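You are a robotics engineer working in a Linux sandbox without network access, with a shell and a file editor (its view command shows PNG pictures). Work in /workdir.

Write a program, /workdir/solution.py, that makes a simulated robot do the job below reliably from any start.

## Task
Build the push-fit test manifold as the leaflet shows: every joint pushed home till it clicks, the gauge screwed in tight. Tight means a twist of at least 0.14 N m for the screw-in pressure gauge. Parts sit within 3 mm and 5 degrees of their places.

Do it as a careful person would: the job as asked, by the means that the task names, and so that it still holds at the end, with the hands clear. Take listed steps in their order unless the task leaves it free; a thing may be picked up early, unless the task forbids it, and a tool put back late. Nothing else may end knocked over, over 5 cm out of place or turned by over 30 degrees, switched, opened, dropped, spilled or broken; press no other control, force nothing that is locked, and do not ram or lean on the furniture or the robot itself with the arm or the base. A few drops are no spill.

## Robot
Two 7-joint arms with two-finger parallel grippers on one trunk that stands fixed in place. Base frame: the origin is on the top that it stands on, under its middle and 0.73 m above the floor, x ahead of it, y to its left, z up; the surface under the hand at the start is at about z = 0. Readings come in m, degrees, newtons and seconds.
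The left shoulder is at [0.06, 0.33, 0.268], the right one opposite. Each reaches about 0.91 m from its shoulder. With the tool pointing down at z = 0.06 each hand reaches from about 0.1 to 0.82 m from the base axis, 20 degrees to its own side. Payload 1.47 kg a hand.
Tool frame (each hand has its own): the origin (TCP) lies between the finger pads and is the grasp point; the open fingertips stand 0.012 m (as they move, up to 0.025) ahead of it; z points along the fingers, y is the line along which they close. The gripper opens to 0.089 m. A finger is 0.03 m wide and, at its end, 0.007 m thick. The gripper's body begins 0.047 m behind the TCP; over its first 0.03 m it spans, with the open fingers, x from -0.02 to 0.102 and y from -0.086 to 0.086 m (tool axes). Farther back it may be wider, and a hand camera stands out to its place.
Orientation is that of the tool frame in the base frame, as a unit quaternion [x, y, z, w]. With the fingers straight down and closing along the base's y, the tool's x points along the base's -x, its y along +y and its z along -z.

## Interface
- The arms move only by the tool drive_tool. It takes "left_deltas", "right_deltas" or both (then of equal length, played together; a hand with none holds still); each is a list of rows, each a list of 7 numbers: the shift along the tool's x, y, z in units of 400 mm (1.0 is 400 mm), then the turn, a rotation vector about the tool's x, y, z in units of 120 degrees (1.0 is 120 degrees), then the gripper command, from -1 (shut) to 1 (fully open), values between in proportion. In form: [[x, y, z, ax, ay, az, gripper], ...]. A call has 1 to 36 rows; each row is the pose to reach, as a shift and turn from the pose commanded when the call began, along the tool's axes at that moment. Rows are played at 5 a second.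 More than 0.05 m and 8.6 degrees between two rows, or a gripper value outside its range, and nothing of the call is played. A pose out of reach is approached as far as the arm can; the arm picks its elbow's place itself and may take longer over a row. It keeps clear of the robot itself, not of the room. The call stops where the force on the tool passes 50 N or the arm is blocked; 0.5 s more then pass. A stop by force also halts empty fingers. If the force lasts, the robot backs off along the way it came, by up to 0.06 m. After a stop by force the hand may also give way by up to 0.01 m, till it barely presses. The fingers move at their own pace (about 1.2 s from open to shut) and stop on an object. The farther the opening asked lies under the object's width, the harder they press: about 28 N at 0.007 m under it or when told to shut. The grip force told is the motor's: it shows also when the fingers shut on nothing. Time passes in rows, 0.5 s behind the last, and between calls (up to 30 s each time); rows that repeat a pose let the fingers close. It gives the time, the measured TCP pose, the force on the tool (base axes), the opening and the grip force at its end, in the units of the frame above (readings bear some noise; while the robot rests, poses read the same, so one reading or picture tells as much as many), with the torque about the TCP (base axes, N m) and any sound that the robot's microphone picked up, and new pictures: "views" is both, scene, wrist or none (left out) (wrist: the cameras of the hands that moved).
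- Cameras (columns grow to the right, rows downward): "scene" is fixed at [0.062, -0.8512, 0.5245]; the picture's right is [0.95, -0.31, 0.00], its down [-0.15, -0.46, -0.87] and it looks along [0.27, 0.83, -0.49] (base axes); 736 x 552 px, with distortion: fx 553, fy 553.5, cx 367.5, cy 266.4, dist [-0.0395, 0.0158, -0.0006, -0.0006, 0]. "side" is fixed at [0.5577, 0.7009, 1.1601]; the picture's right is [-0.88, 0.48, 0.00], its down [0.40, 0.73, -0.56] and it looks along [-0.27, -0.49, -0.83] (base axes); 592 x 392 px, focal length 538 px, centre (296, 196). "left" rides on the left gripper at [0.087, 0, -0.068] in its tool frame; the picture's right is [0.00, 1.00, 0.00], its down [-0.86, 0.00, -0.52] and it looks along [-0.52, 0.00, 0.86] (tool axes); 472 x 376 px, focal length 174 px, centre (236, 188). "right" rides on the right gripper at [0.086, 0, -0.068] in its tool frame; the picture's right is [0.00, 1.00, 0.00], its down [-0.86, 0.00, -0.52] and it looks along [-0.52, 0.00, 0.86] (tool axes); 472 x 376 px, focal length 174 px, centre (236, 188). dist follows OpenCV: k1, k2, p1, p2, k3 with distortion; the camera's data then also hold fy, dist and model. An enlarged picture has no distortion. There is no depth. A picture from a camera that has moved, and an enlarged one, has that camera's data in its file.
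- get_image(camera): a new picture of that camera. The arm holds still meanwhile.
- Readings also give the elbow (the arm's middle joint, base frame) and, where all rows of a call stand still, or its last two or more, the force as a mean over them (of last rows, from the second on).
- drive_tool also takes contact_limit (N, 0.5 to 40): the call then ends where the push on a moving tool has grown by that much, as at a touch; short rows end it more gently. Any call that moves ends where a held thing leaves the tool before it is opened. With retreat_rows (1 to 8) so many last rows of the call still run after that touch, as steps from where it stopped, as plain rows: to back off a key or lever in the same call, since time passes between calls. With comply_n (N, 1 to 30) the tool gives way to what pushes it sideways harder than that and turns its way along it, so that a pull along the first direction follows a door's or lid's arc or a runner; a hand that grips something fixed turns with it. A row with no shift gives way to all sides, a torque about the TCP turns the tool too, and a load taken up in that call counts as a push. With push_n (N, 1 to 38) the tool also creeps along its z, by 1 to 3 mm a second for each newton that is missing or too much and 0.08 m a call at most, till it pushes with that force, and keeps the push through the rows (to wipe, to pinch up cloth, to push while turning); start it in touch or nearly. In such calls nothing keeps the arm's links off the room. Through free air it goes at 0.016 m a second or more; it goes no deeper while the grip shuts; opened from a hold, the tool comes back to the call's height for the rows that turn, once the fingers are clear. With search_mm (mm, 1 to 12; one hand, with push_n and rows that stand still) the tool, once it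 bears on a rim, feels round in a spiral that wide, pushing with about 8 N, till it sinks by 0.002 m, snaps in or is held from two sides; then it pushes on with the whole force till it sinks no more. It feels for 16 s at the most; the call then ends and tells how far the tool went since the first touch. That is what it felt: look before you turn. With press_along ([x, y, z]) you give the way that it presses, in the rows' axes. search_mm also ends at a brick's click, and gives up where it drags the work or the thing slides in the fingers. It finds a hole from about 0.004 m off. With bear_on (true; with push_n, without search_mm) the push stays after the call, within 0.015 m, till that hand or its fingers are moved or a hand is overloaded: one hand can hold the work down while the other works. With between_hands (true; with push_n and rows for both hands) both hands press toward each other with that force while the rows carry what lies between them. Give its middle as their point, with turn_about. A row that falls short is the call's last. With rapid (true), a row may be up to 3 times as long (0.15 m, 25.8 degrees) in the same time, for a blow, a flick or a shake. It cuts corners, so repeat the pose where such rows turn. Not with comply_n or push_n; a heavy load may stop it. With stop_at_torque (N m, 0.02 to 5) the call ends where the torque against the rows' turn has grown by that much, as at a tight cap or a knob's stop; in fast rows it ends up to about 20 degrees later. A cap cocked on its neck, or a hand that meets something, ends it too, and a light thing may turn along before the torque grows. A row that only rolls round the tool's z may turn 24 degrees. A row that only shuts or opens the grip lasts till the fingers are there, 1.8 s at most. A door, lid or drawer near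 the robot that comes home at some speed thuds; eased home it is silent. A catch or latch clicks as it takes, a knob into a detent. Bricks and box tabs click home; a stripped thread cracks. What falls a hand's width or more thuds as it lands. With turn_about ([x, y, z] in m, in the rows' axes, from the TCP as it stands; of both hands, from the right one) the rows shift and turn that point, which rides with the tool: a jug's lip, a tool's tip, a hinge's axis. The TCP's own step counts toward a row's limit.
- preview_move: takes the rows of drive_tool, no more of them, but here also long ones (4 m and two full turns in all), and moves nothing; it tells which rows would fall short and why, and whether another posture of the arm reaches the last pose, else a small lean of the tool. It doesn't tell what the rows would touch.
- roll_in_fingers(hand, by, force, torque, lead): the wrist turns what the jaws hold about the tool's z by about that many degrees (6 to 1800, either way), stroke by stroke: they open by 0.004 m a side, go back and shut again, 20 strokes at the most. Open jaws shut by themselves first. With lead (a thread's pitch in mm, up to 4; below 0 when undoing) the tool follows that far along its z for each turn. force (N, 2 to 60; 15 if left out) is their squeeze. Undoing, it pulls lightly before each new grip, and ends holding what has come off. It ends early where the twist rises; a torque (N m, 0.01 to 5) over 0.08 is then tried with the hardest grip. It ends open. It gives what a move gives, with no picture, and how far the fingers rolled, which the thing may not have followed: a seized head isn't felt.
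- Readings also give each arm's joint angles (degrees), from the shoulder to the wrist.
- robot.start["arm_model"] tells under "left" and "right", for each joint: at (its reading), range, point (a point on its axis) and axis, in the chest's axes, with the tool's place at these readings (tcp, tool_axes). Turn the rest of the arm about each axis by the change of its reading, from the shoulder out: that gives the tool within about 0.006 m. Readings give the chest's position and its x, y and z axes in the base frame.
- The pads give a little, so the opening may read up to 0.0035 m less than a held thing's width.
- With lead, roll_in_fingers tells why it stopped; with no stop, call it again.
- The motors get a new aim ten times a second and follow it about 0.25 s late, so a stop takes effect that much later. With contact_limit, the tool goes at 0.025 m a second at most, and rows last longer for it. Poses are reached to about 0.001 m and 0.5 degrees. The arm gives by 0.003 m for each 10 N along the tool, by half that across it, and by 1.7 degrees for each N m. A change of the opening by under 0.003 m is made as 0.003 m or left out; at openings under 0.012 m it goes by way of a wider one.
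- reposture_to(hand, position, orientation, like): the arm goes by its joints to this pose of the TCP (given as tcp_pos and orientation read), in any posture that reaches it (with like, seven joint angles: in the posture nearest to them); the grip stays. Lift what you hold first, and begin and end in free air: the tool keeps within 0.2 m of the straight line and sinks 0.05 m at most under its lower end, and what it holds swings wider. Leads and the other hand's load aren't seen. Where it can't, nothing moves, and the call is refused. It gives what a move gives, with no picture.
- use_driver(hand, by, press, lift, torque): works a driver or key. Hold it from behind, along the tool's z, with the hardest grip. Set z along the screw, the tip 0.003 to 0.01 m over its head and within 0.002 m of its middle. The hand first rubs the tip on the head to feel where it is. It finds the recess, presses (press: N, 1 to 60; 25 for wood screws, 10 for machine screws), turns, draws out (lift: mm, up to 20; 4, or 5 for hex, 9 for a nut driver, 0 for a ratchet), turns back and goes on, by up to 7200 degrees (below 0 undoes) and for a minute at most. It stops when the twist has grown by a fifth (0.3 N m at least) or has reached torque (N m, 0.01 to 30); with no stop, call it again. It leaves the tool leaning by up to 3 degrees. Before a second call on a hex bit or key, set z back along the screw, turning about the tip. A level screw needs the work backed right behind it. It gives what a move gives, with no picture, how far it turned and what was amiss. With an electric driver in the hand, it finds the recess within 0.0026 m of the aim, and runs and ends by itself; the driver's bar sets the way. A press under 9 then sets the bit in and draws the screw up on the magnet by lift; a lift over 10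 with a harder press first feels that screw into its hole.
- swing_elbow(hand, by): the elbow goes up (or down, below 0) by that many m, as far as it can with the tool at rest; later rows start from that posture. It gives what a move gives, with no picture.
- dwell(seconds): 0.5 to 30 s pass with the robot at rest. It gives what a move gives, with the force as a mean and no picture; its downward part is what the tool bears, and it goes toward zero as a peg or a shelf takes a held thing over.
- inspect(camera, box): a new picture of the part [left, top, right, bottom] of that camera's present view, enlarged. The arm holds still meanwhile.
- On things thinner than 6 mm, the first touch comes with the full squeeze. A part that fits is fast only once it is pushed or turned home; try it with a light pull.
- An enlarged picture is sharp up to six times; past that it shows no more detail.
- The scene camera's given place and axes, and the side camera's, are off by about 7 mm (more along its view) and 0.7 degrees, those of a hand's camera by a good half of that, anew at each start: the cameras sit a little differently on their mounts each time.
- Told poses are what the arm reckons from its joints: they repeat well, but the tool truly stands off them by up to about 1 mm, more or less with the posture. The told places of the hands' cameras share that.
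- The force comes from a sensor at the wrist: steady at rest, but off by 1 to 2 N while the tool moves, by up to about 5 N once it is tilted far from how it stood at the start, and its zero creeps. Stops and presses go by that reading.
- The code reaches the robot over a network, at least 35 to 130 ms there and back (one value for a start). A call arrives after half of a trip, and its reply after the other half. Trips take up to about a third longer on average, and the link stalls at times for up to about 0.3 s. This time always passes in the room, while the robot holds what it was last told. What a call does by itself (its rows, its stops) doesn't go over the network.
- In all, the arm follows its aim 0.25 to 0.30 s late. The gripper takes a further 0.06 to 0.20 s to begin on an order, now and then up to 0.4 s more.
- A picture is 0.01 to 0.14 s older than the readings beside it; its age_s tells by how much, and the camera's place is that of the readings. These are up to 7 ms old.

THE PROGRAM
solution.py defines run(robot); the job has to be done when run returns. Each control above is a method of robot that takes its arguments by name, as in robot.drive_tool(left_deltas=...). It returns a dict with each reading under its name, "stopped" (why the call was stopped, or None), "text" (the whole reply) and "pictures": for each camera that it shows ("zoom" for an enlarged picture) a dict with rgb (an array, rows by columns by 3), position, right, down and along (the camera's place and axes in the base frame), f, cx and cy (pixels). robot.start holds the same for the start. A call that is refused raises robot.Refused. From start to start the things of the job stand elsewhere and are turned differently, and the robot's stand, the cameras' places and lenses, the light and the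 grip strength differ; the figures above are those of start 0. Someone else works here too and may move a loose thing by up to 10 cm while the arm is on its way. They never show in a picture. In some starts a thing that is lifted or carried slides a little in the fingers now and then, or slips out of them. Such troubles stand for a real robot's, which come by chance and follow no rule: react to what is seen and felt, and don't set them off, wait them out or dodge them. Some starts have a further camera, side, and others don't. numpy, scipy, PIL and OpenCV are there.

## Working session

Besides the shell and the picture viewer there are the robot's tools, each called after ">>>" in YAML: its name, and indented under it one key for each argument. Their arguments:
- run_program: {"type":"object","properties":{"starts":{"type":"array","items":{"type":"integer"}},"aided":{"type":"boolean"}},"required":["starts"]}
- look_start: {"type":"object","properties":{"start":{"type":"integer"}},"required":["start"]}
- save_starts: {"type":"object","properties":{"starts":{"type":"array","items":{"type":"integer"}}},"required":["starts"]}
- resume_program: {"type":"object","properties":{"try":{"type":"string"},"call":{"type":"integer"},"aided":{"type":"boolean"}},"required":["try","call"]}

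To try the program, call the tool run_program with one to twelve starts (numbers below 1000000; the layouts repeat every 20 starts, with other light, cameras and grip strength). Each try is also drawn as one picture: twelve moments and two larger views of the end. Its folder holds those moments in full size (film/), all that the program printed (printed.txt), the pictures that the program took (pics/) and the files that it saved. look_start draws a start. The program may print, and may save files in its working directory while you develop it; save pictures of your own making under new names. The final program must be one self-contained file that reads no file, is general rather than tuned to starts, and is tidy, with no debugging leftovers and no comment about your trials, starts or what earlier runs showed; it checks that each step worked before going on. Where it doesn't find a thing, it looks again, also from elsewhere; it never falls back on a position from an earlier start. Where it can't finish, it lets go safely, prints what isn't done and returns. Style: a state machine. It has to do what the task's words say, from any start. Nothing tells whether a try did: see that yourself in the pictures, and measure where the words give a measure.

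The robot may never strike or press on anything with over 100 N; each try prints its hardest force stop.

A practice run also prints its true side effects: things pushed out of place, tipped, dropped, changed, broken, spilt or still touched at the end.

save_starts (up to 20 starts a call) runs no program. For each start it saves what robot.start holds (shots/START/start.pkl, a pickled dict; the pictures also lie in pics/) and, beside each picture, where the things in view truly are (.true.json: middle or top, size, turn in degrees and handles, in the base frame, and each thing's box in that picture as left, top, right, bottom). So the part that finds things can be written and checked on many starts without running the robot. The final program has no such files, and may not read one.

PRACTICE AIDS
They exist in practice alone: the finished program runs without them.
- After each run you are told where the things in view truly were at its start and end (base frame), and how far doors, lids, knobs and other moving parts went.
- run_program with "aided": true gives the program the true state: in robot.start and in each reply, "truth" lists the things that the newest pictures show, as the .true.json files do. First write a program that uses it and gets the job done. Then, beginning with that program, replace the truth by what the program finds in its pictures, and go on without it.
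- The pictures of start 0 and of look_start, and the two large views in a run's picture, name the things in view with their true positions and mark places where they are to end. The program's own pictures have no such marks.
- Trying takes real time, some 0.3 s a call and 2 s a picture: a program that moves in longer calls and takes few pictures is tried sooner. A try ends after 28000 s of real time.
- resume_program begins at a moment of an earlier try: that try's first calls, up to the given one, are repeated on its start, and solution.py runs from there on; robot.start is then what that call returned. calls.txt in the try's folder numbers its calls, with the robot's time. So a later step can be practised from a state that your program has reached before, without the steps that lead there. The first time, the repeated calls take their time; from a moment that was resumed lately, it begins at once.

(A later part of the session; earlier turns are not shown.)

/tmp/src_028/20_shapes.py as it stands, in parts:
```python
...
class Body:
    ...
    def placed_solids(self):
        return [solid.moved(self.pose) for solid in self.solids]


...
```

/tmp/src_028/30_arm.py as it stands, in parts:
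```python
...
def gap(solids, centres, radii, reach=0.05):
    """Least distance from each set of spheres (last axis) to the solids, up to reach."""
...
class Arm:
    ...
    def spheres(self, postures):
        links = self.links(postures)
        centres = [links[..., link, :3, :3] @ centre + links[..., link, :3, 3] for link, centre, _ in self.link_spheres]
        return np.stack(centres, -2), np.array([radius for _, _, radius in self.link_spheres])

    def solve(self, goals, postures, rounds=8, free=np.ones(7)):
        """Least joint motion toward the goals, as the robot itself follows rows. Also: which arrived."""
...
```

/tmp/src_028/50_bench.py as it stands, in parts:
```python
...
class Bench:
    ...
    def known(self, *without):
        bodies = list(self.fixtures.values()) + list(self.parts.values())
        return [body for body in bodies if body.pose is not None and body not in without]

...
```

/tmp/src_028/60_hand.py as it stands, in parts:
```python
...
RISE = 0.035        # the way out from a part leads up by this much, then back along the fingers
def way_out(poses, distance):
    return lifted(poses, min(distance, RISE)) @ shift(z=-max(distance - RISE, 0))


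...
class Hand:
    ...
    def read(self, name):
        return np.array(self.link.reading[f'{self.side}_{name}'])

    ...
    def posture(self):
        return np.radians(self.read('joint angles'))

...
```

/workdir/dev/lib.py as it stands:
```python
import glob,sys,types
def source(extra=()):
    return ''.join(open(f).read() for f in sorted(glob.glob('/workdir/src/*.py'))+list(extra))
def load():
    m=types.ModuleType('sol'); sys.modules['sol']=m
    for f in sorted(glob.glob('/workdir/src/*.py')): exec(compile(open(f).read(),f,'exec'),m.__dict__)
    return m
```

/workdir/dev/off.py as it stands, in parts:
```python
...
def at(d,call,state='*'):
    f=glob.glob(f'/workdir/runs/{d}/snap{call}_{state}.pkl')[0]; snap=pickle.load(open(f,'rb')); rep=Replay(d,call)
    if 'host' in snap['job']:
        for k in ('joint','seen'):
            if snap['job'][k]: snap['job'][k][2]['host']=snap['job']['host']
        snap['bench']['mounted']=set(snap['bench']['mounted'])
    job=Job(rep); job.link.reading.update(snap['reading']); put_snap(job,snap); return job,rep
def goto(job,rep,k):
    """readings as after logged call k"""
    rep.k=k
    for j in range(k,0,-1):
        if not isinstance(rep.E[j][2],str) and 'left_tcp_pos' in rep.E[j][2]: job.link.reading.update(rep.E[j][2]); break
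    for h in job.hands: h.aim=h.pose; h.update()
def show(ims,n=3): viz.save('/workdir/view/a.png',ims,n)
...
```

```bash
cd /workdir; f(){ sed 's/  */ /g; s/\[ /[/g; s/ \]/]/g' | cut -c1-${1:-190}; }; grep -n "==\|!!" runs/031_start123/log.txt | f | grep -B4 -A8 "!!" | head -40; echo; n=$(grep -n "!!" runs/031_start141/log.txt | head -1 | cut -d: -f1); sed -n "$((n-18)),$((n+45))p" runs/031_start141/log.txt | f
```

```text
610:== search shut-off valve call 357
611:== approach shut-off valve call 357
623:== grip shut-off valve call 363 pitch -60 [-17. 0. 12.] cost 1.72 right
635:== carry shut-off valve call 371
636:!! setback no way to get a hand there
637:== recover shut-off valve call 371
641:== carry shut-off valve call 373
642:!! setback no way to get a hand there
643:== recover shut-off valve call 373
646:== set_down shut-off valve call 374
663:== approach shut-off valve call 384
672:== grip shut-off valve call 387 pitch -45 [-17. 0. 17.] cost 1.21 right
684:== carry shut-off valve call 395
692:== align shut-off valve call 401
707:== seat shut-off valve call 406
712:== push shut-off valve call 408

269 repos r 0 t 697.3 [219.9 -520.6 430.2] F [-0.1 -0.4 0.1] T [0.07 -0.01 -0.02] w 0.0616 0.1 [-44 -30 1 109 -6 112 150] 
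270 drive r 1 t 698.4 [219.9 -520.6 429.9] F [0.2 -0.4 -0.2] T [0.08 0.02 -0.02] w 0.0616 0.1 
271 repos l 0 t 700.2 [543.3 23.4 236.1] F [-0.1 0. 0.3] T [0.04 -0.03 0.] w 0.0384 0.1 [29 14 0 100 11 60 -109] 
272 repos l 0 t 703.7 [264.4 -391.8 126.7] F [-0.1 -0.1 0.5] T [0.09 -0.03 0.02] w 0.0384 0.0 [46 64 51 57 -36 58 17] 
273 drive l 1 t 704.7 [264.6 -391.8 127.4] F [0.1 0. 0.4] T [0.08 0. 0.01] w 0.0384 0.1 
 fit 61 shut-off valve support 0.78 moved [-0.2 0.1 1.1] [-1.9 0.4 0.1] at [256.1 -427.8 14.3] lean 91.0
 resemblance 0.57 approach
 fit 62 shut-off valve support 0.78 moved [-0.1 0.2 0.5] [-0.9 0.4 0.5] at [255.9 -427.7 13.8] lean 90.7
 resemblance 0.58 approach
 fit 63 shut-off valve support 0.72 moved [0.1 0. 0.1] [-0.2 0.9 -0.2] at [230.3 -358.5 13.2] lean 89.2
 resemblance 0.16 approach
== grip shut-off valve call 274 pitch -75 [-19. 0. 15.] cost 2.85 left
275 drive l 5 t 711.3 [255.7 -411.3 67.5] F [-0.2 0.1 0.7] T [0.09 -0.04 0.04] w 0.0384 0.0 
 fit 64 shut-off valve support 0.78 moved [0. -0.1 -0.1] [0.1 0.3 -0.1] at [256.1 -427.9 14.3] lean 90.7
 fit 64 shut-off valve support 0.78 moved [0. -0.1 -0.1] [0.1 0.3 -0.1] at [256.1 -427.9 14.3] lean 90.7
 resemblance 0.58 grip
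277 drive l 1 t 713.5 [256. -411.1 60.3] F [0.1 -0.1 0.7] T [0.1 -0.02 0.01] w 0.0384 0.0 
278 drive l 10 {'contact_limit': 6} t 716.7 [261.3 -415.4 46.9] F [-0.2 0. 0.7] T [0.1 -0.06 0.03] w 0.0384 0.1 stopped in row 10 (left hand): the arm was blocked (forearm on something outsi
!! setback the fingers met something on their way down to the shut-off valve
== recover shut-off valve call 278
279 drive r 1 t 717.7 [219.9 -520.5 429.9] F [0. -0.4 -0.1] T [0.07 -0.01 -0.01] w 0.0616 0.1 ['the left forearm leant on something, up to 7 N', 'hardest press of base, trunk or arm so far: 
280 drive l 3 t 719.3 [260.7 -415.2 66.1] F [-0.1 -0.2 0.3] T [0.1 -0.04 0.02] w 0.0384 0.1 ['the left forearm leant on something, up to 7 N', 'hardest press of base, trunk or arm so far: 51
281 drive l 4 t 720.9 [265.2 -388.8 126.4] F [0. 0.1 0.2] T [0.07 -0.02 0.01] w 0.0384 0.0 ['hardest press of base, trunk or arm so far: 51 N', 'stops so far: 1']
== search shut-off valve call 281
== approach shut-off valve call 281
282 repos l 0 t 731.4 [344.4 -415.8 264.8] F [-0.3 -0.1 0.4] T [0.15 -0.06 0.08] w 0.0384 0.1 [32 65 66 59 -27 43 -111] ['hardest press of base, trunk or arm so far: 51 N', 'stops so far: 1'
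283 repos l 0 t 733.5 [263.2 -386.2 128.6] F [0. 0.3 1.1] T [0.07 -0.03 0.02] w 0.0384 0.0 [42 63 55 63 -40 55 -161] ['hardest press of base, trunk or arm so far: 51 N', 'stops so far: 1']
284 drive l 1 t 734.9 [262.8 -385.9 128.2] F [-0.2 -0.1 0.9] T [0.11 -0.06 0.03] w 0.0464 0.0 ['hardest press of base, trunk or arm so far: 51 N', 'stops so far: 1']
 fit 65 shut-off valve support 0.73 moved [0. 0.5 -0.8] [0.8 1.5 -0.3] at [255.3 -427.9 13.3] lean 89.5
 resemblance 0.53 approach
 fit 66 shut-off valve support 0.73 moved [0.5 0. -0.1] [-1.1 2.8 0.2] at [255.5 -428.5 13.1] lean 90.0
 resemblance 0.54 approach
 fit 67 shut-off valve support 0.69 moved [-0. 0. 0.1] [0.5 -1.1 -0.] at [229.8 -358.4 13.9] lean 90.6
 resemblance 0.24 approach
== grip shut-off valve call 285 pitch 75 [19. 0. 19.] cost 3.44 left
286 drive l 5 t 740.0 [253.6 -408.6 66.7] F [-0.3 0.1 0.9] T [0.07 -0.07 0.04] w 0.0464 0.1 ['hardest press of base, trunk or arm so far: 51 N', 'stops so far: 1']
 fit 68 shut-off valve support 0.74 moved [0.2 -0.2 0.] [-0.4 0.2 0.1] at [255.6 -428.1 13.1] lean 89.8
 fit 68 shut-off valve support 0.72 moved [0.2 -0.2 0.] [-0.4 0.2 0.1] at [255.6 -428.1 13.1] lean 89.8
 resemblance 0.54 grip
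288 drive l 1 t 742.6 [253.9 -408.4 59.5] F [-0.1 0.3 0.5] T [0.05 -0.03 0.03] w 0.0464 0.0 ['hardest press of base, trunk or arm so far: 51 N', 'stops so far: 1']
289 drive l 10 {'contact_limit': 6} t 745.1 [257.6 -411.5 55.4] F [-0.7 0.4 1.] T [0.08 -0.11 0.05] w 0.0464 0.1 stopped in row 8 (left hand): the arm was blocked (forearm on something outsi
!! setback the fingers met something on their way down to the shut-off valve
== recover shut-off valve call 289
290 drive l 2 t 746.3 [258.4 -411.4 66.5] F [-0.2 0.1 0.9] T [0.09 -0.06 0.03] w 0.0464 0.0 ['the left forearm leant on something, up to 12 N', 'hardest press of base, trunk or arm so far: 5
291 drive l 4 t 748.1 [266.8 -386.4 126.9] F [0.3 0.1 0.6] T [0.05 0.01 0.] w 0.0464 0.1 ['hardest press of base, trunk or arm so far: 57 N', 'stops so far: 2']
== search shut-off valve call 291
== approach shut-off valve call 291
292 repos l 0 t 758.7 [600.8 25. 372.8] F [-0.1 0.2 0.8] T [0.05 -0.02 -0.01] w 0.0464 0.0 [2 23 33 71 -3 76 -41] ['hardest press of base, trunk or arm so far: 57 N', 'stops so far: 2']
293 repos l 0 t 763.6 [219.6 519.4 430.2] F [-0.1 0.4 0.3] T [-0.03 -0.04 0.02] w 0.0464 0.0 [-44 -30 1 110 -7 112 150] ['hardest press of base, trunk or arm so far: 57 N', 'stops so far: 2'
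294 drive l 1 t 764.7 [220.1 519.9 430.2] F [-0.1 0.4 0.6] T [-0.03 -0.05 0.03] w 0.0464 0.1 ['hardest press of base, trunk or arm so far: 57 N', 'stops so far: 2']
295 drive r 1 t 766.1 [219.9 -520.5 429.8] F [-0.2 -0.4 -0.3] T [0.08 -0.03 -0.02] w 0.0467 0.0 ['hardest press of base, trunk or arm so far: 57 N', 'stops so far: 2']
296 repos r 0 t 769.8 [263.2 -449.2 122.] F [-0.2 -0.3 -0.2] T [0.06 -0.04 -0.02] w 0.0467 0.0 [-38 -14 -5 150 13 71 20] ['hardest press of base, trunk or arm so far: 57 N', 'stops so far: 2
297 drive r 1 t 770.8 [263.3 -449.4 122.2] F [-0.1 -0.4 -0.1] T [0.08 -0.02 -0.01] w 0.0467 0.1 ['hardest press of base, trunk or arm so far: 57 N', 'stops so far: 2']
 fit 69 shut-off valve support 0.67 moved [0.2 -1.5 0.6] [-0.5 -1.2 -0.1] at [256.6 -429.2 13.7] lean 90.7
 resemblance 0.47 approach
 fit 70 shut-off valve support 0.67 moved [0.3 -1.5 0.4] [-1.1 1.1 0.1] at [256.6 -429.2 13.7] lean 90.7
 resemblance 0.47 approach
 fit 71 shut-off valve support 0.59 moved [0.7 -2.1 -0.1] [1.6 -5.2 0.1] at [231.2 -360.4 13.] lean 89.0
 resemblance 0.20 approach
== grip shut-off valve call 298 pitch -120 [-17. 0. 10.] cost 3.81 right
299 drive r 5 t 777.1 [252.7 -419.9 65.8] F [-0.1 -0.3 -0.1] T [0.04 -0.02 0.] w 0.0467 0.1 ['hardest press of base, trunk or arm so far: 57 N', 'stops so far: 2']
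 fit 72 shut-off valve support 0.63 moved [-0.5 1. 0.] [-0.5 0.5 -0.1] at [256.1 -428.2 14.] lean 91.0
 fit 72 shut-off valve support 0.64 moved [-0.5 1. 0.] [-0.5 0.5 -0.1] at [256.1 -428.2 14.] lean 91.0
 resemblance 0.37 grip
```

```bash
cd /workdir; f(){ sed 's/  */ /g; s/\[ /[/g; s/ \]/]/g' | cut -c1-${1:-190}; }; n=$(grep -n "!!" runs/031_start144/log.txt | head -1 | cut -d: -f1); sed -n "$((n-62)),$((n+50))p" runs/031_start144/log.txt | f 150
```

```text
438 drive l 2 t 1129.8 [215. 94.9 255.6] F [0. -0.4 0.] T [0.08 -0.02 0.04] w 0.0256 28.0 
 end-mouth [-0.3 0.1 7.6] aimed [0. 0. 8.] lean 0.1
 fit 98 yellow pipe support 0.81 moved [0.6 -0.3 0.7] [0. 0. 0.] at [216.2 94.9 161.7] lean 0.0
 fit 98 yellow pipe support 0.81 moved [0.6 -0.3 0.7] [0. 0. 0.] at [216.2 94.9 161.7] lean 0.0
 in_tool [1. -0.8 26.1] [0. 0.053 -0.999]
 fit 99 stop end support 0.56 moved [-0. 0.3 0.5] [-1.2 0.9 2.1] at [215.7 94.8 229.4] lean 1.5
 in_tool [1. -0.8 26.1] [0. 0.053 -0.999]
 fit 99 stop end support 0.74 moved [-0. 0.3 0.5] [-1.2 0.9 2.1] at [215.7 94.8 229.4] lean 1.5
441 drive l 2 t 1134.2 [214.9 94.7 252.2] F [0. -0.4 0.2] T [0.08 -0.02 0.05] w 0.0256 28.3 
 end-mouth [-0.2 0.1 4.3] aimed [0. 0. 4.] lean 0.2
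 fit 100 yellow pipe support 0.80 moved [0.5 -0.6 0.1] [0. 0. 0.] at [216.1 94.7 161.1] lean 0.0
 fit 100 yellow pipe support 0.81 moved [0.5 -0.6 0.1] [0. 0. 0.] at [216.1 94.7 161.1] lean 0.0
 in_tool [0.7 -0.7 26.8] [-0.013 0.054 -0.998]
 fit 101 stop end support 0.59 moved [-0.1 -0.3 -0.7] [0.6 -0.4 -1.2] at [215.8 94.7 225.4] lean 0.6
 in_tool [0.7 -0.7 26.8] [-0.013 0.054 -0.998]
 fit 101 stop end support 0.79 moved [-0.1 -0.3 -0.7] [0.6 -0.4 -1.2] at [215.8 94.7 225.4] lean 0.6
== seat stop end call 443
444 drive l 2 t 1138.1 [214.9 94.9 251.2] F [0.1 -0.4 0.] T [0.1 -0.01 0.04] w 0.0256 27.9 
 end-mouth [-0.5 0. 3.3] aimed [0. 0. 3.] lean 0.1
445 drive l 13 {'contact_limit': 9} t 1141.6 [215.2 94.4 240.9] F [-0.6 0.6 5.4] T [0.11 0. 0.03] w 0.0256 28.1 
 end-mouth [-0.1 -0.5 -7.] aimed [0. 0. -9.5] lean 0.1
== push stop end call 445
446 drive l 6 {'contact_limit': 15} t 1144.1 [215.7 94.1 240.1] F [-0.4 0.3 1.8] T [0.1 -0.02 0.03] w 0.0253 28.3 stopped in row 6 (left hand): the fo
 end-mouth [0.5 -0.9 -7.8] aimed [0. 0. -20.] lean 0.4
447 drive l 1 t 1145.2 [215.6 94.6 240.1] F [-0.2 -0.3 4.2] T [0.1 0.03 0.03] w 0.0253 28.1 
 end-mouth [0.3 -0.2 -7.8] aimed [0.4 -0.8 -9.8] lean 0.2
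448 drive l 1 t 1146.3 [215.6 94.7 239.7] F [-0.9 -0.2 6.8] T [0.1 -0.02 0.03] w 0.0253 27.9 
 end-mouth [0.4 -0.2 -8.2] aimed [0.3 -0.8 -11.8] lean 0.2
449 drive l 1 t 1147.4 [215.3 94.3 239.3] F [-0.3 0.7 9.9] T [0.1 0. 0.03] w 0.0253 28.0 
 end-mouth [0.1 -0.6 -8.6] aimed [0.2 -0.8 -13.8] lean 0.3
450 drive l 1 t 1148.5 [215.9 94. 238.9] F [-0.4 0.3 12.2] T [0.13 0.01 0.04] w 0.0253 27.9 
 end-mouth [0.7 -1. -9.] aimed [0.1 -0.6 -15.8] lean 0.4
451 drive l 1 t 1149.7 [215.9 93.7 238.6] F [-0.5 0.6 14.9] T [0.18 0.04 0.04] w 0.0253 27.1 
 end-mouth [0.7 -1.3 -9.3] aimed [0.1 -0.5 -17.8] lean 0.5
452 drive l 1 t 1150.8 [216.1 92.9 238.2] F [-1.2 1.4 18.6] T [0.26 0.04 0.05] w 0.0253 27.7 
 end-mouth [1. -2.2 -9.7] aimed [-0. -0.3 -19.8] lean 0.6
453 drive l 1 t 1152.0 [216.4 92.9 238.] F [-1.3 1.7 20.] T [0.25 0.05 0.04] w 0.0253 28.1 
 end-mouth [1.3 -2.2 -9.9] aimed [-0.2 -0.1 -21.8] lean 0.6
454 drive l 1 t 1153.2 [216.3 92.9 237.7] F [-0.9 1.7 23.2] T [0.25 0.05 0.04] w 0.0253 27.9 
 end-mouth [1.3 -2.3 -10.2] aimed [-0.4 0.2 -23.8] lean 0.9
455 drive l 1 t 1154.4 [216.7 93.2 237.3] F [-1.2 2.2 26.5] T [0.34 0.06 0.04] w 0.0253 27.6 
 end-mouth [1.7 -2. -10.6] aimed [-0.6 0.6 -25.8] lean 0.9
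456 drive l 1 t 1155.5 [216.6 93.2 237.] F [-1.4 1.4 29.5] T [0.32 0.09 0.04] w 0.0253 28.0 
 end-mouth [1.6 -2. -10.9] aimed [-0.8 0.9 -27.8] lean 1.0
457 drive l 1 t 1156.7 [216.1 93.4 234.3] F [-1.9 1.1 27.7] T [0.19 0.14 0.05] w 0.0249 27.5 
 end-mouth [1. -1.8 -13.6] aimed [-1. 1.2 -29.8] lean 0.9
458 drive l 1 t 1157.8 [215.6 93.3 231.5] F [-1.6 0.3 26.7] T [0.14 0.11 0.06] w 0.0249 28.4 
 end-mouth [0.6 -2. -16.4] aimed [-1.3 1.4 -31.8] lean 1.1
459 drive l 1 t 1159.0 [215.5 93.3 231.3] F [-1.7 1. 30.1] T [0.23 0.16 0.06] w 0.0249 27.9 
 end-mouth [0.5 -2. -16.6] aimed [-1.6 1.5 -33.8] lean 1.1
460 drive l 1 t 1160.1 [215.5 93. 231.2] F [-2.3 1.9 33.7] T [0.34 0.22 0.05] w 0.0249 27.7 
 end-mouth [0.5 -2.3 -16.7] aimed [-1.8 1.8 -35.8] lean 1.1
461 drive l 1 t 1161.2 [215.4 93.6 227.7] F [-1.2 0.4 29.2] T [0.08 0.12 0.04] w 0.0249 28.2 
 end-mouth [0.4 -1.7 -20.2] aimed [-2.2 2.1 -37.8] lean 1.1
462 drive l 1 t 1162.3 [215.3 94. 224.2] F [0.6 -2.8 13.7] T [0.45 0.22 0.05] w 0.0249 24.6 
 end-mouth [0.3 -1.3 -23.7] aimed [-2.4 2.2 -39.8] lean 1.1
463 drive l 4 t 1164.0 [214.4 95.3 222.1] F [-1.7 0.2 -2.9] T [0.08 0.21 0.03] w 0.0249 27.3 
 end-mouth [-0.9 0.3 -25.8] aimed [0.3 -1.3 -23.7] lean 0.4
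464 drive l 5 {'contact_limit': 5} t 1166.1 [211.8 97.3 222.6] F [1.4 -1. -2.7] T [0.1 -0.03 0.05] w 0.0249 27.9 
 end-mouth [-3.2 2.1 -25.3] aimed [-3. 1. -24.] lean 1.0
465 drive l 1 t 1167.3 [214.1 95. 222.7] F [-0.3 0.2 -2.1] T [0.15 0.05 0.04] w 0.0249 27.7 
 end-mouth [-1. -0.1 -25.2] aimed [0.3 -1.3 -23.7] lean 0.7
!! setback the stop end has missed its joint
== recover stop end call 465
466 drive r 1 t 1168.5 [266.2 -60.7 407.8] F [-0.7 -0.3 -0.6] T [0.1 -0.08 -0.06] w 0.0467 0.1 
467 drive l 6 t 1170.6 [214.7 95.1 263.9] F [0.2 -0.5 -0.4] T [0.08 0.01 0.04] w 0.0249 27.5 
468 drive l 1 t 1171.8 [214.8 95.6 261.9] F [0. -0.4 -0.3] T [0.08 -0.02 0.05] w 0.0249 27.6 
 in_tool [-2.1 0.1 15.] [0.038 0.045 -0.998]
 fit 102 stop end support 0.68 moved [-1.2 -3.3 11.7] [-2.4 0.4 12.3] at [214.1 94.6 246.8] lean 3.3
== carry stop end call 469
470 repos r 0 t 1176.6 [219.1 -520.3 429.8] F [-0.1 0.1 -0.9] T [-0.01 0.01 0.] w 0.0467 0.0 [-43 -30 0 109 -7 112 150] 
471 drive r 1 t 1177.7 [219.6 -520. 429.6] F [-0.2 0.2 -0.8] T [-0.02 0. 0.] w 0.0467 0.0 
472 repos l 0 t 1179.3 [214.9 97. 251.3] F [0. -0.5 0.3] T [0.11 -0.01 0.04] w 0.0249 28.3 [59 -40 0 147 -4 72 139] 
473 drive l 1 t 1180.4 [215.1 97. 251.4] F [-0.1 -0.6 -0.3] T [0.11 -0.03 0.04] w 0.0249 27.7 
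 in_tool [-1.3 0.4 15.5] [0.016 0.044 -0.999]
 fit 103 stop end support 0.62 moved [0.4 0.7 -0.5] [1.2 -0.3 -2.3] at [216. 96.1 235.9] lean 1.3
475 repos r 0 t 1186.1 [327.8 13.7 311.7] F [-0.9 0.4 -0.3] T [-0.01 -0.06 -0.03] w 0.0467 0.1 [23 8 1 109 53 101 52] 
476 drive r 1 t 1187.5 [327.5 13.9 311.7] F [-0.9 0.6 -0.3] T [-0.02 -0.06 -0.01] w 0.0467 0.1 
== align stop end call 476
 fit 104 yellow pipe support 0.77 moved [0.4 -0.8 1.4] [0. 0. 0.] at [216. 94.5 162.4] lean 0.0
 fit 104 yellow pipe support 0.78 moved [0.4 -0.8 1.4] [0. 0. 0.] at [216. 94.5 162.4] lean 0.0
 in_tool [0.8 0.2 13.5] [-0.027 0.038 -0.999]
 fit 105 stop end support 0.56 moved [0.2 1.9 2.1] [2.4 -0.4 -9.2] at [216.2 98. 237.9] lean 3.8
 in_tool [0.8 0.2 13.5] [-0.027 0.038 -0.999]
 fit 105 stop end support 0.80 moved [0.2 1.9 2.1] [2.4 -0.4 -9.2] at [216.2 98. 237.9] lean 3.8
479 drive l 2 t 1192.0 [214.9 94.3 244.1] F [0.2 -0.6 0.] T [0.11 0.02 0.04] w 0.0249 28.2 
 end-mouth [-0.3 0. 8.1] aimed [0. 0. 8.] lean 0.2
 fit 106 yellow pipe support 0.74 moved [0.5 -0.4 1.4] [0. 0. 0.] at [216.1 94.9 162.4] lean 0.0
 fit 106 yellow pipe support 0.80 moved [0.5 -0.4 1.4] [0. 0. 0.] at [216.1 94.9 162.4] lean 0.0
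 in_tool [1.1 0.3 13.6] [-0.039 0.036 -0.999]
 fit 107 stop end support 0.52 moved [0.1 0.3 -0.] [0.6 -0.3 -1.4] at [215.8 94.9 230.5] lean 0.6
 in_tool [1.1 0.3 13.6] [-0.039 0.036 -0.999]
 fit 107 stop end support 0.84 moved [0.1 0.3 -0.] [0.6 -0.3 -1.4] at [215.8 94.9 230.5] lean 0.6
== seat stop end call 481
482 drive l 2 t 1196.1 [214.9 94.7 239.] F [0. -0.5 -0.1] T [0.09 -0.01 0.04] w 0.0249 28.3 
 end-mouth [-0.3 0.2 3.] aimed [0. 0. 3.] lean 0.1
483 drive l 13 {'contact_limit': 9} t 1199.6 [215.5 93.7 228.4] F [-0.1 0. 4.9] T [0.11 0.01 0.04] w 0.0249 27.6 
 end-mouth [0.3 -0.8 -7.6] aimed [0. 0. -9.5] lean 0.2
== push stop end call 483
484 drive l 6 {'contact_limit': 15} t 1201.7 [216.1 92.9 222.6] F [-2.1 1.1 12.5] T [0.15 0.19 0.05] w 0.0249 28.0 
 end-mouth [0.9 -1.6 -13.4] aimed [0. 0. -20.] lean 0.4
485 drive l 1 t 1202.8 [215.9 92.9 222.5] F [-1.2 1. 13.8] T [0.18 0.13 0.03] w 0.0249 27.8 
 end-mouth [0.7 -1.7 -13.5] aimed [-0.3 0.2 -22.] lean 0.5
486 drive l 1 t 1204.0 [215.7 92.5 222.3] F [-1.5 2.2 17.7] T [0.29 0.15 0.03] w 0.0249 27.7 
 end-mouth [0.5 -2. -13.6] aimed [-0.5 0.5 -24.] lean 0.3
487 drive l 1 t 1205.1 [215.8 92.7 222.2] F [-2.1 1.9 20.9] T [0.31 0.2 0.04] w 0.0249 28.1 
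 end-mouth [0.6 -1.9 -13.8] aimed [-0.7 0.9 -26.] lean 0.5
488 drive l 1 t 1206.2 [215.9 92.2 222.] F [-2.6 2.8 24.4] T [0.35 0.22 0.04] w 0.0249 27.6 
 end-mouth [0.7 -2.4 -14.] aimed [-1. 1.2 -28.] lean 0.5
489 drive l 1 t 1207.4 [216. 92.3 221.9] F [-2.9 2.3 27.3] T [0.32 0.24 0.03] w 0.0249 27.6 
 end-mouth [0.8 -2.3 -14.1] aimed [-1.4 1.7 -30.] lean 0.8
490 drive l 1 t 1208.6 [215.5 92.4 221.6] F [-1.8 2.2 30.5] T [0.27 0.26 0.02] w 0.0249 27.7 
 end-mouth [0.4 -2.3 -14.3] aimed [-1.9 2.1 -32.] lean 1.0
```

```bash
cd /workdir; f(){ sed 's/  */ /g; s/\[ /[/g; s/ \]/]/g' | cut -c1-${1:-190}; }; n=$(grep -n "!!" runs/031_start144/log.txt | head -1 | cut -d: -f1); sed -n "$((n+51)),$((n+80))p" runs/031_start144/log.txt | f 150; grep -l "leant\|hardest press" runs/0*/log.txt; grep -h -m3 "blocked" runs/0[23]*/log.txt | f 330; cat src/30_arm.py
```

```text
491 drive l 1 t 1209.7 [214.9 92.4 218.3] F [-1.8 1.1 28.3] T [0.2 0.22 0.05] w 0.0249 28.0 
 end-mouth [-0.2 -2.3 -17.6] aimed [-2.1 2.6 -34.] lean 1.2
492 drive l 1 t 1210.8 [215.1 92.2 218.1] F [-2.9 1.4 31.3] T [0.23 0.28 0.05] w 0.0249 27.3 
 end-mouth [-0. -2.5 -17.9] aimed [-2.4 2.8 -36.] lean 1.3
493 drive l 1 t 1211.9 [214. 93.9 210.4] F [-1. -0.4 20.3] T [0.11 0.17 0.05] w 0.0243 27.7 ['heard: snap']
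 end-mouth [-1.2 -0.8 -25.6] aimed [-2.8 3.1 -38.] lean 0.9
494 drive l 3 t 1213.4 [213.7 94.1 210.7] F [-0.3 -0.2 3.2] T [0.13 0.07 0.05] w 0.0243 27.5 
 end-mouth [-1.5 -0.6 -25.3] aimed [-1.2 -0.8 -25.6] lean 1.0
== release stop end call 494
495 drive l 1 t 1214.9 [213.6 94.1 209.6] F [0. -0.6 0.2] T [0.11 -0.02 0.05] w 0.0388 0.0 
496 drive l 4 t 1216.6 [212.1 97.3 259.9] F [-0.1 -0.5 -0.1] T [0.1 -0.03 0.04] w 0.0388 0.1 
== check stop end call 496
== next_step stop end call 496
== check shut-off valve call 496
497 repos l 0 t 1220.5 [219.8 520.2 429.9] F [0.3 0.1 -0.4] T [0.01 0.05 0.03] w 0.0388 0.0 [-44 -30 0 109 -7 112 150] 
498 drive l 1 t 1221.6 [219.9 520.1 429.9] F [0.3 0. -0.4] T [0.02 0.05 0.02] w 0.0388 0.1 
499 repos r 0 t 1225.0 [414.7 126.9 705.2] F [-0.2 -1. -2.1] T [0.29 -0.19 0.06] w 0.0467 0.1 [42 -10 9 88 5 30 -54] 
500 repos r 0 t 1227.8 [200.9 103.7 294.6] F [0.5 -0.2 -1.] T [0.04 0.05 0.] w 0.0467 0.0 [69 -2 9 108 -12 78 -68] 
501 drive r 1 t 1228.9 [200.9 103.8 294.7] F [0.3 0. -1.1] T [0. 0.02 -0.01] w 0.0467 0.1 
 fit 108 shut-off valve support 0.72 moved [0.5 1.4 0.5] [0.6 -1.1 -1.3] at [215.4 95.4 107.5] lean 1.3
 fit 108 blue pipe support 0.85 moved [0. 0. 0.] [0. 0. 0.] at [215.6 95.3 52.] lean 0.0
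== next_step shut-off valve call 502
== finish shut-off valve call 502
503 repos r 0 t 1235.9 [343.3 -413.1 407.] F [0. 0.6 -0.6] T [-0.08 0.01 0.02] w 0.0467 0.0 [-16 -20 0 106 -1 109 97] 
504 repos r 0 t 1238.2 [220.2 -519.3 430.2] F [0.2 0.2 -0.5] T [-0.03 0.03 0.02] w 0.0467 0.1 [-41 -30 -1 109 -7 113 151] 
505 drive r 1 t 1239.3 [220.4 -519.2 430.1] F [0.1 0.2 -0.6] T [-0.02 0.03 0.02] w 0.0467 0.1 
runs/025_start61/log.txt
runs/031_start141/log.txt
278 drive l 10 {'contact_limit': 6} t 716.7 [261.3 -415.4 46.9] F [-0.2 0. 0.7] T [0.1 -0.06 0.03] w 0.0384 0.1 stopped in row 10 (left hand): the arm was blocked (forearm on something outside); the commanded pose is now the measured one ['the left forearm leant on something, up to 51 N', 'hardest press of base, trunk or arm so 
289 drive l 10 {'contact_limit': 6} t 745.1 [257.6 -411.5 55.4] F [-0.7 0.4 1.] T [0.08 -0.11 0.05] w 0.0464 0.1 stopped in row 8 (left hand): the arm was blocked (forearm on something outside); the commanded pose is now the measured one ['the left forearm leant on something, up to 58 N', 'hardest press of base, trunk or arm so 


# ---------------------------------------------------------------------------
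# The arms: kinematics (batched over postures, in radians) and keeping clear
# ---------------------------------------------------------------------------

FULL_OPENING = 0.0888
SELF_GAP = 0.018    # the robot will not come nearer to itself than this
CAMERA_IN_TOOL = frame((0.0865, 0, -0.067), np.transpose([(0, 1, 0), (-0.856, 0, -0.517), (-0.517, 0, 0.856)]))
MAST = [cylinder(52, 0, 70), box((-125, 72), (-35, 35), (0, 110)), box((-250, 20), (-25, 25), (0, 1200))]


def fingertip(opening):
    """How far the fingertips stand ahead of the TCP: the fingers swing on 55 mm links."""
    return np.sqrt(0.055 ** 2 - (opening / 2 - 0.0089) ** 2) - 0.030


def gripper_spheres(opening):
    """Rows of (x, y, z, radius) in the tool frame; all but the pads bear a safety margin."""
    half, tip = opening / 2 / MM, fingertip(opening) / MM
    joint = np.array([half + 11, tip - 43])
    knuckle = np.array([60 + 0.45 * half, -42 - 0.5 * half])
    finger = [(x, half + 3.5, tip - back, 3.5) for x in (-11.5, -4, 4, 11.5) for back in (3.5, 11, 22, 33)]
    finger += [(x, half + 7.5, tip - back, 6.5) for x in (-3, 3) for back in (16.5, 27, 38)]
    finger += [(x, half + 12.5, tip - back, 2) for x in (-7.5, 0, 7.5) for back in (10.5, 18)]
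    finger += [(0, *(joint + share * (knuckle - joint)), 11) for share in (0, 0.33, 0.66, 0.9)]
    finger += [(0, 30, -65, 26), (0, 26, -100, 33), (0, 15, -140, 44)]
    rest = [(0, 0, -65, 26), (0, 0, -180, 52), (-43, 0, -103, 29), (93.5, 0, -82, 27), (70, 0, -103, 13),
            (52, 0, -117, 13)]
    return np.vstack([finger, np.multiply(finger, (1, -1, 1, 1)), rest]) * MM


def load_spheres(part, in_tool):
    """Spheres that cover a held part."""
    spheres = []
    for solid in part.solids:
        radius = solid.half[0] * (1 if solid.round else 1.4)
        span = max(solid.half[2] - 0.5 * radius, 0)
        heights = np.linspace(-span, span, 2 + int(2 * span / radius))
        spheres.append(np.c_[carry(in_tool @ solid.pose, np.outer(heights, UP)), np.full(len(heights), radius)])
    return np.vstack(spheres)


def place_spheres(poses, spheres):
    return spheres[:, :3] @ np.swapaxes(poses[..., :3, :3], -1, -2) + poses[..., None, :3, 3]


def gap(solids, centres, radii, reach=0.05):
    """Least distance from each set of spheres (last axis) to the solids, up to reach."""
    flat = np.ascontiguousarray(centres.reshape(-1, 3).T, np.float32)
    sizes = np.broadcast_to(np.float32(radii), centres.shape[:-1]).ravel()
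    least, lowest = np.full(len(sizes), reach, np.float32), flat[2] - sizes
    for solid in solids:
        half = solid.half[[0, 0, 2]] if solid.round else solid.half
        near = np.flatnonzero(lowest < np.float32(solid.pose[2, 3] + np.abs(solid.pose[2, :3]) @ half + solid.bulge + reach))
        back = np.float32(inverse(solid.pose))
        local = np.abs(back[:3, :3] @ flat.take(near, 1) + back[:3, 3:])
        if solid.round:
            local[0] = np.sqrt(local[0] ** 2 + local[1] ** 2)
        beyond = local - np.float32(solid.half[:, None])
        distance = np.sqrt((np.maximum(beyond, 0) ** 2).sum(0)) + np.minimum(beyond.max(0), 0)
        least[near] = np.minimum(least[near], distance - sizes[near] - np.float32(solid.bulge))
    return least.reshape(centres.shape[:-1]).min(-1).astype(float)


class Arm:
    def __init__(self, start, side):
        model = start['arm_model'][side]
        chest = frame(start['chest position'], np.transpose(start['chest axes']))
        self.model_posture = np.radians(model['at'])
        self.low, self.high = np.radians(model['range']).T
        self.points = carry(chest, model['point'])
        self.axes = unit(np.array(model['axis']) @ chest[:3, :3].T)
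        self.cross = np.cross(np.eye(3), self.axes[:, None])
        self.tool = chest @ frame(model['tcp'], Rotation.from_matrix(np.transpose(model['tool_axes'])).as_matrix())
        self.shoulder, upper, elbow, wrist = self.points[[1, 2, 3, 5]]
        forearm = wrist + self.axes[4] * ((elbow - wrist) @ self.axes[4])
        along = unit(upper - self.shoulder)
        self.link_spheres = (
            [(1, self.shoulder + out * self.axes[1] + up * along, 0.057) for out, up in ((0.068, 0), (0.066, 0.06), (0.04, 0.12))]
            + [(2, self.shoulder + share * (upper - self.shoulder), 0.066) for share in (0.55, 0.75)]
            + [(2, elbow, 0.095)]
            + [(3, forearm + share * (wrist - forearm), 0.062) for share in (0.15, 0.35, 0.55, 0.72, 0.87)]
            + [(4, wrist, 0.082)]
            + [(6, carry(self.tool, [0, 0, -back]), 0.056) for back in (0.22, 0.265)])
        foot = shift(*self.shoulder[:2])
        self.column = [cylinder(64, 0, 12, foot), cylinder(52, 0, 200, foot), cylinder(58, 200, 320, foot),
                       box((-100, 0), (-35, 35), (0, 70), foot)]
        self.berth = [replace(solid, bulge=SELF_GAP) for solid in self.column[1:]] + self.column[:1]

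    def links(self, postures):
        """How each link stands displaced from the model's posture: (..., 7, 4, 4)."""
        angles = (postures - self.model_posture)[..., None, None]
        rotations = np.eye(3) + np.sin(angles) * self.cross + (1 - np.cos(angles)) * (self.cross @ self.cross)
        links = np.zeros(postures.shape + (4, 4))
        links[..., :3, :3] = rotations
        links[..., :3, 3] = self.points - (rotations @ self.points[..., None])[..., 0]
        links[..., 3, 3] = 1
        for joint in range(1, 7):
            links[..., joint, :, :] = links[..., joint - 1, :, :] @ links[..., joint, :, :]
        return links

    def tcp(self, postures):
        return self.links(postures)[..., 6, :, :] @ self.tool

    def spheres(self, postures):
        links = self.links(postures)
        centres = [links[..., link, :3, :3] @ centre + links[..., link, :3, 3] for link, centre, _ in self.link_spheres]
        return np.stack(centres, -2), np.array([radius for _, _, radius in self.link_spheres])

    def solve(self, goals, postures, rounds=8, free=np.ones(7)):
        """Least joint motion toward the goals, as the robot itself follows rows. Also: which arrived."""
        for _ in range(rounds):
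            links = self.links(postures)
            tcp = links[:, 6] @ self.tool
            axes = (links[..., :3, :3] @ self.axes[..., None])[..., 0]
            points = (links[..., :3, :3] @ self.points[..., None])[..., 0] + links[..., :3, 3]
            jacobian = np.concatenate([np.cross(axes, tcp[:, None, :3, 3] - points), 0.3 * axes], -1) * free[:, None]
            twist = Rotation.from_matrix(goals[..., :3, :3] @ np.swapaxes(tcp[:, :3, :3], 1, 2)).as_rotvec()
            error = np.c_[goals[..., :3, 3] - tcp[:, :3, 3], 0.3 * twist]
            normal = np.swapaxes(jacobian, 1, 2) @ jacobian + 1e-4 * np.eye(6)
            step = (jacobian @ np.linalg.solve(normal, error[..., None]))[..., 0]
            postures = postures + step / np.maximum(1, np.abs(step).max(1, keepdims=True) / 0.6)
        return postures, np.linalg.norm(error, axis=1) < 0.001

    def postures_for(self, goals):
        """Different postures that reach each goal, with the goal's index for each."""
        variants = np.radians([(0, -10, swivel, 120, roll, bend, 0) for swivel in (0, -50, 50)
                               for roll, bend in ((0, 70), (110, 70), (-110, 70))])
        index = np.repeat(np.arange(len(goals)), len(variants))
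        seeds = np.tile(variants, (len(goals), 1))
        wrists = (goals @ [0, 0, -0.25, 1])[index, :3] - self.shoulder
        seeds[:, 0] = np.arctan2(wrists[:, 1], wrists[:, 0]) * np.sign(self.axes[0, 2]) - seeds[:, 2]
        apart = np.swapaxes(self.tcp(seeds), 1, 2)[:, :3, :3] @ goals[index, :3, :3]
        handedness = np.sign(self.axes[6] @ self.tool[:3, 2])
        seeds[:, 6] = handedness * np.arctan2(apart[:, 1, 0] - apart[:, 0, 1], apart[:, 0, 0] + apart[:, 1, 1])
        postures, arrived = self.solve(goals[index], seeds, 18, np.array([1, 1, 0, 1, 1, 1, 1.0]))
        postures = np.radians(wrapped(np.degrees(postures)))
        keep = np.flatnonzero(arrived & self.comfortable(postures))
        _, first = np.unique(np.c_[index[keep], np.round(postures[keep] / 0.1)], axis=0, return_index=True)
        return postures[keep[first]], index[keep[first]]

    def comfortable(self, postures):
        """Away from the joints' stops, and neither elbow nor wrist stretched or folded."""
        degrees = np.degrees(postures)
        inside = ((postures > self.low + 0.12) & (postures < self.high - 0.12)).all(-1)
        return (inside & (np.abs(degrees[..., 0]) < 140) & (degrees[..., 3] > 25) & (degrees[..., 3] < 165)
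                & (degrees[..., 5] > 12) & (degrees[..., 5] < 145))

    def strain(self, postures):
        """How awkward a posture is: 0 for an easy one, about 1 for a poor one."""
        degrees = np.degrees(postures)
        to_stop = np.degrees(np.minimum(postures - self.low, self.high - postures)).min(-1)
        return (np.abs(degrees[..., 2]) / 300 + np.maximum(0, 25 - to_stop) / 40
                + np.maximum(0, 40 - degrees[..., 5]) / 60 + np.maximum(0, degrees[..., 5] - 115) / 50
                + np.maximum(0, degrees[..., 3] - 145) / 40 + np.maximum(0, 50 - degrees[..., 3]) / 40)

    def clearance(self, postures, solids, hand_spheres):
        """Least gap of the arm and its hand to the solids and to the arm's own column and upper arm."""
        centres, radii = self.spheres(postures)
        hand, sizes = place_spheres(self.tcp(postures), hand_spheres), hand_spheres[:, 3]
        bulky = sizes > 0.02
        own = np.linalg.norm(hand[..., bulky, None, :] - centres[..., None, :9, :], axis=-1)
        own += np.where(np.arange(9) < 3, -SELF_GAP, 0.02)
        return np.minimum.reduce([gap(solids, centres, radii), gap(solids + self.berth, hand, sizes),
                                  gap(self.berth, centres[..., 8:, :], radii[8:]),
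                                  (own - sizes[bulky, None] - radii[:9]).min((-1, -2))])

    def route(self, start, end, solids, hand_spheres, random, direct=True):
        """Postures to pass on a clear way from start to end (the last is end), or None."""
        for margin, rounds in ((0.025, 150), (0.012, 500)):
            way = Wayfinder(self, np.array([start, end]), solids, hand_spheres, margin).find(random, rounds, direct)
            if way is not None:
                return way
        return None


class Wayfinder:
    """Joins two postures by legs that are straight in the joints, growing a tree of them from either end.
    The legs keep the margin; near an end they keep what room there is at that end."""

    def __init__(self, arm, ends, solids, hand_spheres, margin):
        self.arm, self.ends, self.solids, self.hand_spheres, self.margin = arm, ends, solids, hand_spheres, margin
        self.places, self.room = arm.tcp(ends)[:, :3, 3], arm.clearance(ends, solids, hand_spheres)

    def is_clear(self, postures):
        away = np.linalg.norm(self.arm.tcp(postures)[:, None, :3, 3] - self.places, axis=-1)
        needed = np.minimum(self.margin, (self.room + 0.12 * away).min(1)) - 0.001
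        return self.arm.clearance(postures, self.solids, self.hand_spheres) >= needed

    def glides(self, start, end):
        """Whether the leg is clear, and tame enough for reposture_to."""
        way = np.linspace(start, end, 3 + int(np.abs(end - start).max() / 0.04))
        places = self.arm.tcp(way)[:, :3, 3]
        chord = places[-1] - places[0]
        share = np.clip((places - places[0]) @ chord / max(chord @ chord, 1e-9), 0, 1)
        return bool(np.linalg.norm(places - places[0] - np.outer(share, chord), axis=1).max() < 0.17
                    and places[:, 2].min() > places[[0, -1], 2].min() - 0.04 and self.is_clear(way).all())

    def sprouts(self, root, aim, random):
        """Clear postures near the root, those with room and on the way to the aim first."""
        pose = self.arm.tcp(root)
        drawn = [shift(z=up) @ pose @ shift(z=-back) for up, back in random.random((3, 2)) ** 2 * 0.16]
        postures = np.vstack([self.arm.solve(np.array(drawn), np.tile(root, (3, 1)), 4)[0],
                              root + random.random((16, 1)) ** 2 * (aim - root)
                              + random.normal(0, random.choice((0.08, 0.2, 0.45)), (16, 7))])
        postures = postures[self.arm.comfortable(postures)]
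        room = self.arm.clearance(postures, self.solids, self.hand_spheres) if len(postures) else np.zeros(0)
        return postures[np.argsort(np.linalg.norm(postures - aim, axis=1) * random.random() - 40 * room)]

    def find(self, random, rounds, direct):
        if direct and self.glides(*self.ends):
            return [self.ends[1]]
        trees = [[[end]] for end in self.ends]      # each entry is a way from the tree's end
        for count in range(rounds):
            tree, other = trees[count % 2], trees[1 - count % 2]
            branch = tree[int(len(tree) * random.random() ** 0.6)]
            for posture in self.sprouts(branch[-1], other[random.integers(len(other))][-1], random)[:3]:
                if self.glides(branch[-1], posture):
                    tree.append(branch + [posture])
                    nearest = min(other, key=lambda way: np.linalg.norm(way[-1] - posture))
                    if self.glides(posture, nearest[-1]):
                        way = tree[-1] + nearest[::-1]
                        return self.shortened(way[::-1] if count % 2 else way, direct)
                    break
        return None

    def shortened(self, way, direct):
        legs, here = [], 0
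        while here < len(way) - 1:
            last = len(way) - 1 - (here == 0 and not direct)
            here = next((there for there in range(last, here + 1, -1) if self.glides(way[here], way[there])), here + 1)
            legs.append(way[here])
        return legs
```

```bash
cd /workdir; grep -m2 "leant" runs/025_start61/log.txt | sed 's/  */ /g' | cut -c1-330; cd dev; cat > t52.py <<'E'
from off import *
d='031_start141'
for c,ks in ((274,(273,275,277,278)),(285,(284,286,288,289))):
    job,rep=at(d,c,'grip'); h=job.hand; b=job.bench; mv=h.entered
    print('planned',np.degrees(mv.posture).round(1))
    p=mv.posture[None]
    for pose in (way_out(mv.goal,RISE),mv.goal):
        p,ok=h.arm.solve(pose[None],p,6); cs,rs=h.arm.spheres(p[0])
        print('  plan',np.degrees(p[0]).round(1),{x.name:round(1000*float(gap(x.placed_solids(),cs,rs,0.2)),1) for x in b.known() if gap(x.placed_solids(),cs,rs,0.2)<0.04})
    for k in ks:
        goto(job,rep,k); cs,rs=h.arm.spheres(h.posture)
        print(k,np.degrees(h.posture).round(1),h.pose[:3,3],{x.name:round(1000*float(gap(x.placed_solids(),cs,rs,0.2)),1) for x in b.known() if gap(x.placed_solids(),cs,rs,0.2)<0.04}, h.read('elbow'))
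    print(np.c_[cs,rs][5:])
E
python t52.py
```

```text
277 drive l 10 {'contact_limit': 6} t 532.4 [ 256.7 -409. 33.6] F [-0.2 0.5 0.1] T [-0.07 -0.01 0.02] w 0.0464 0.0 ['the left forearm leant on something, up to 5 N']
278 drive l 1 t 533.9 [ 256.9 -408.6 33.7] F [ 0.1 -0.4 2.8] T [-0.09 -0.02 0.03] w 0.0264 28.4 ['the left forearm leant on something, up to 7 N']
planned [ 44.8  65.2  53.7  57.3 -38.3  58.7  17.4]
  plan [ 48.1  72.2  51.6  54.  -40.2  52.4  17. ] {}
  plan [ 48.7  75.4  50.5  53.5 -41.1  49.6  16.6] {'gauge': 20.7, 'relief valve': 29.7}
273 [ 45.6  64.3  51.4  57.3 -35.8  58.   16.6] [ 0.2646 -0.3918  0.1274] {} [0.2251 0.1019 0.366 ]
275 [ 49.2  71.2  48.8  53.9 -36.8  51.8  15.7] [ 0.2557 -0.4113  0.0675] {} [0.2191 0.086  0.33  ]
277 [ 49.3  71.8  48.5  53.8 -36.9  51.2  15.6] [ 0.256  -0.4111  0.0603] {} [0.2191 0.0851 0.3261]
278 [ 49.8  73.5  47.5  52.7 -36.8  49.1  14.9] [ 0.2613 -0.4154  0.0469] {'gauge': 32.7} [0.2178 0.0832 0.3172]
[[ 0.2183  0.0828  0.3172  0.095 ]
 [ 0.2784  0.0186  0.3475  0.062 ]
 [ 0.2801 -0.0457  0.324   0.062 ]
 [ 0.2818 -0.11    0.3005  0.062 ]
 [ 0.2833 -0.1647  0.2805  0.062 ]
 [ 0.2846 -0.2129  0.2629  0.062 ]
 [ 0.2857 -0.2547  0.2476  0.082 ]
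 [ 0.2939 -0.335   0.249   0.056 ]
 [ 0.3006 -0.3186  0.2903  0.056 ]]
planned [  41.9   63.2   54.3   63.2  -39.1   55.  -161.2]
  plan [  48.6   72.5   51.8   52.6  -39.5   54.6 -163.6] {}
  plan [  49.1   75.7   50.7   52.3  -40.4   51.8 -164. ] {'gauge': 21.6, 'relief valve': 31.1}
284 [  41.9   63.4   54.6   63.1  -39.6   55.2 -161. ] [ 0.2628 -0.3859  0.1282] {} [0.2369 0.1139 0.372 ]
286 [  48.7   72.7   51.9   52.4  -39.7   54.8 -163.4] [ 0.2536 -0.4086  0.0667] {} [0.22   0.0849 0.3241]
288 [  48.2   73.1   51.9   53.3  -39.9   53.3 -163.5] [ 0.2539 -0.4084  0.0595] {'gauge': 38.3} [0.2222 0.086  0.3219]
289 [  48.3   73.5   51.3   53.5  -40.3   51.5 -163.6] [ 0.2576 -0.4115  0.0554] {'gauge': 34.5} [0.2229 0.0862 0.3201]
[[ 0.2226  0.0861  0.3197  0.095 ]
 [ 0.284   0.0227  0.349   0.062 ]
 [ 0.2844 -0.0424  0.3275  0.062 ]
 [ 0.2847 -0.1074  0.3061  0.062 ]
 [ 0.2851 -0.1627  0.2879  0.062 ]
 [ 0.2853 -0.2115  0.2718  0.062 ]
 [ 0.2856 -0.2538  0.2579  0.082 ]
 [ 0.2914 -0.3342  0.2585  0.056 ]
 [ 0.2984 -0.3183  0.3     0.056 ]]
```

```bash
cd /workdir/dev; ls ../shots | head -30 | tr '\n' ' '; cat > t53.py <<'E'
from off import *
import cv2
ims=[]
for n in sys.argv[1:]:
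    st=pickle.load(open(f'/workdir/shots/{n}/start.pkl','rb'))
    for cam in ('scene','side'):
        if cam not in st['pictures']: continue
        p=st['pictures'][cam]; k=1.3 if cam=='scene' else 1.6; im=cv2.resize(p['rgb'],None,fx=k,fy=k,interpolation=cv2.INTER_CUBIC).copy()
        R=np.array([p['right'],p['down'],p['along']]); 
        for side in ('left','right'):
            a=Arm(st,side); cs,rs=a.spheres(np.radians(st[f'{side}_joint angles']))
            for c,r in zip(cs,rs):
                l=R@(c-np.array(p['position']))
                if l[2]>0.1: cv2.circle(im,(int(k*(p['cx']+p['f']*l[0]/l[2])),int(k*(p['cy']+p['f']*l[1]/l[2]))),int(k*p['f']*r/l[2]),(255,0,0) if side=='left' else (0,160,0),1)
        ims.append(im)
show(ims[:2],2)
E
python t53.py 0
```

```text
0 1 10 11 12 13 14 15 16 17 18 19 2 3 4 5 6 7 8 9 
```

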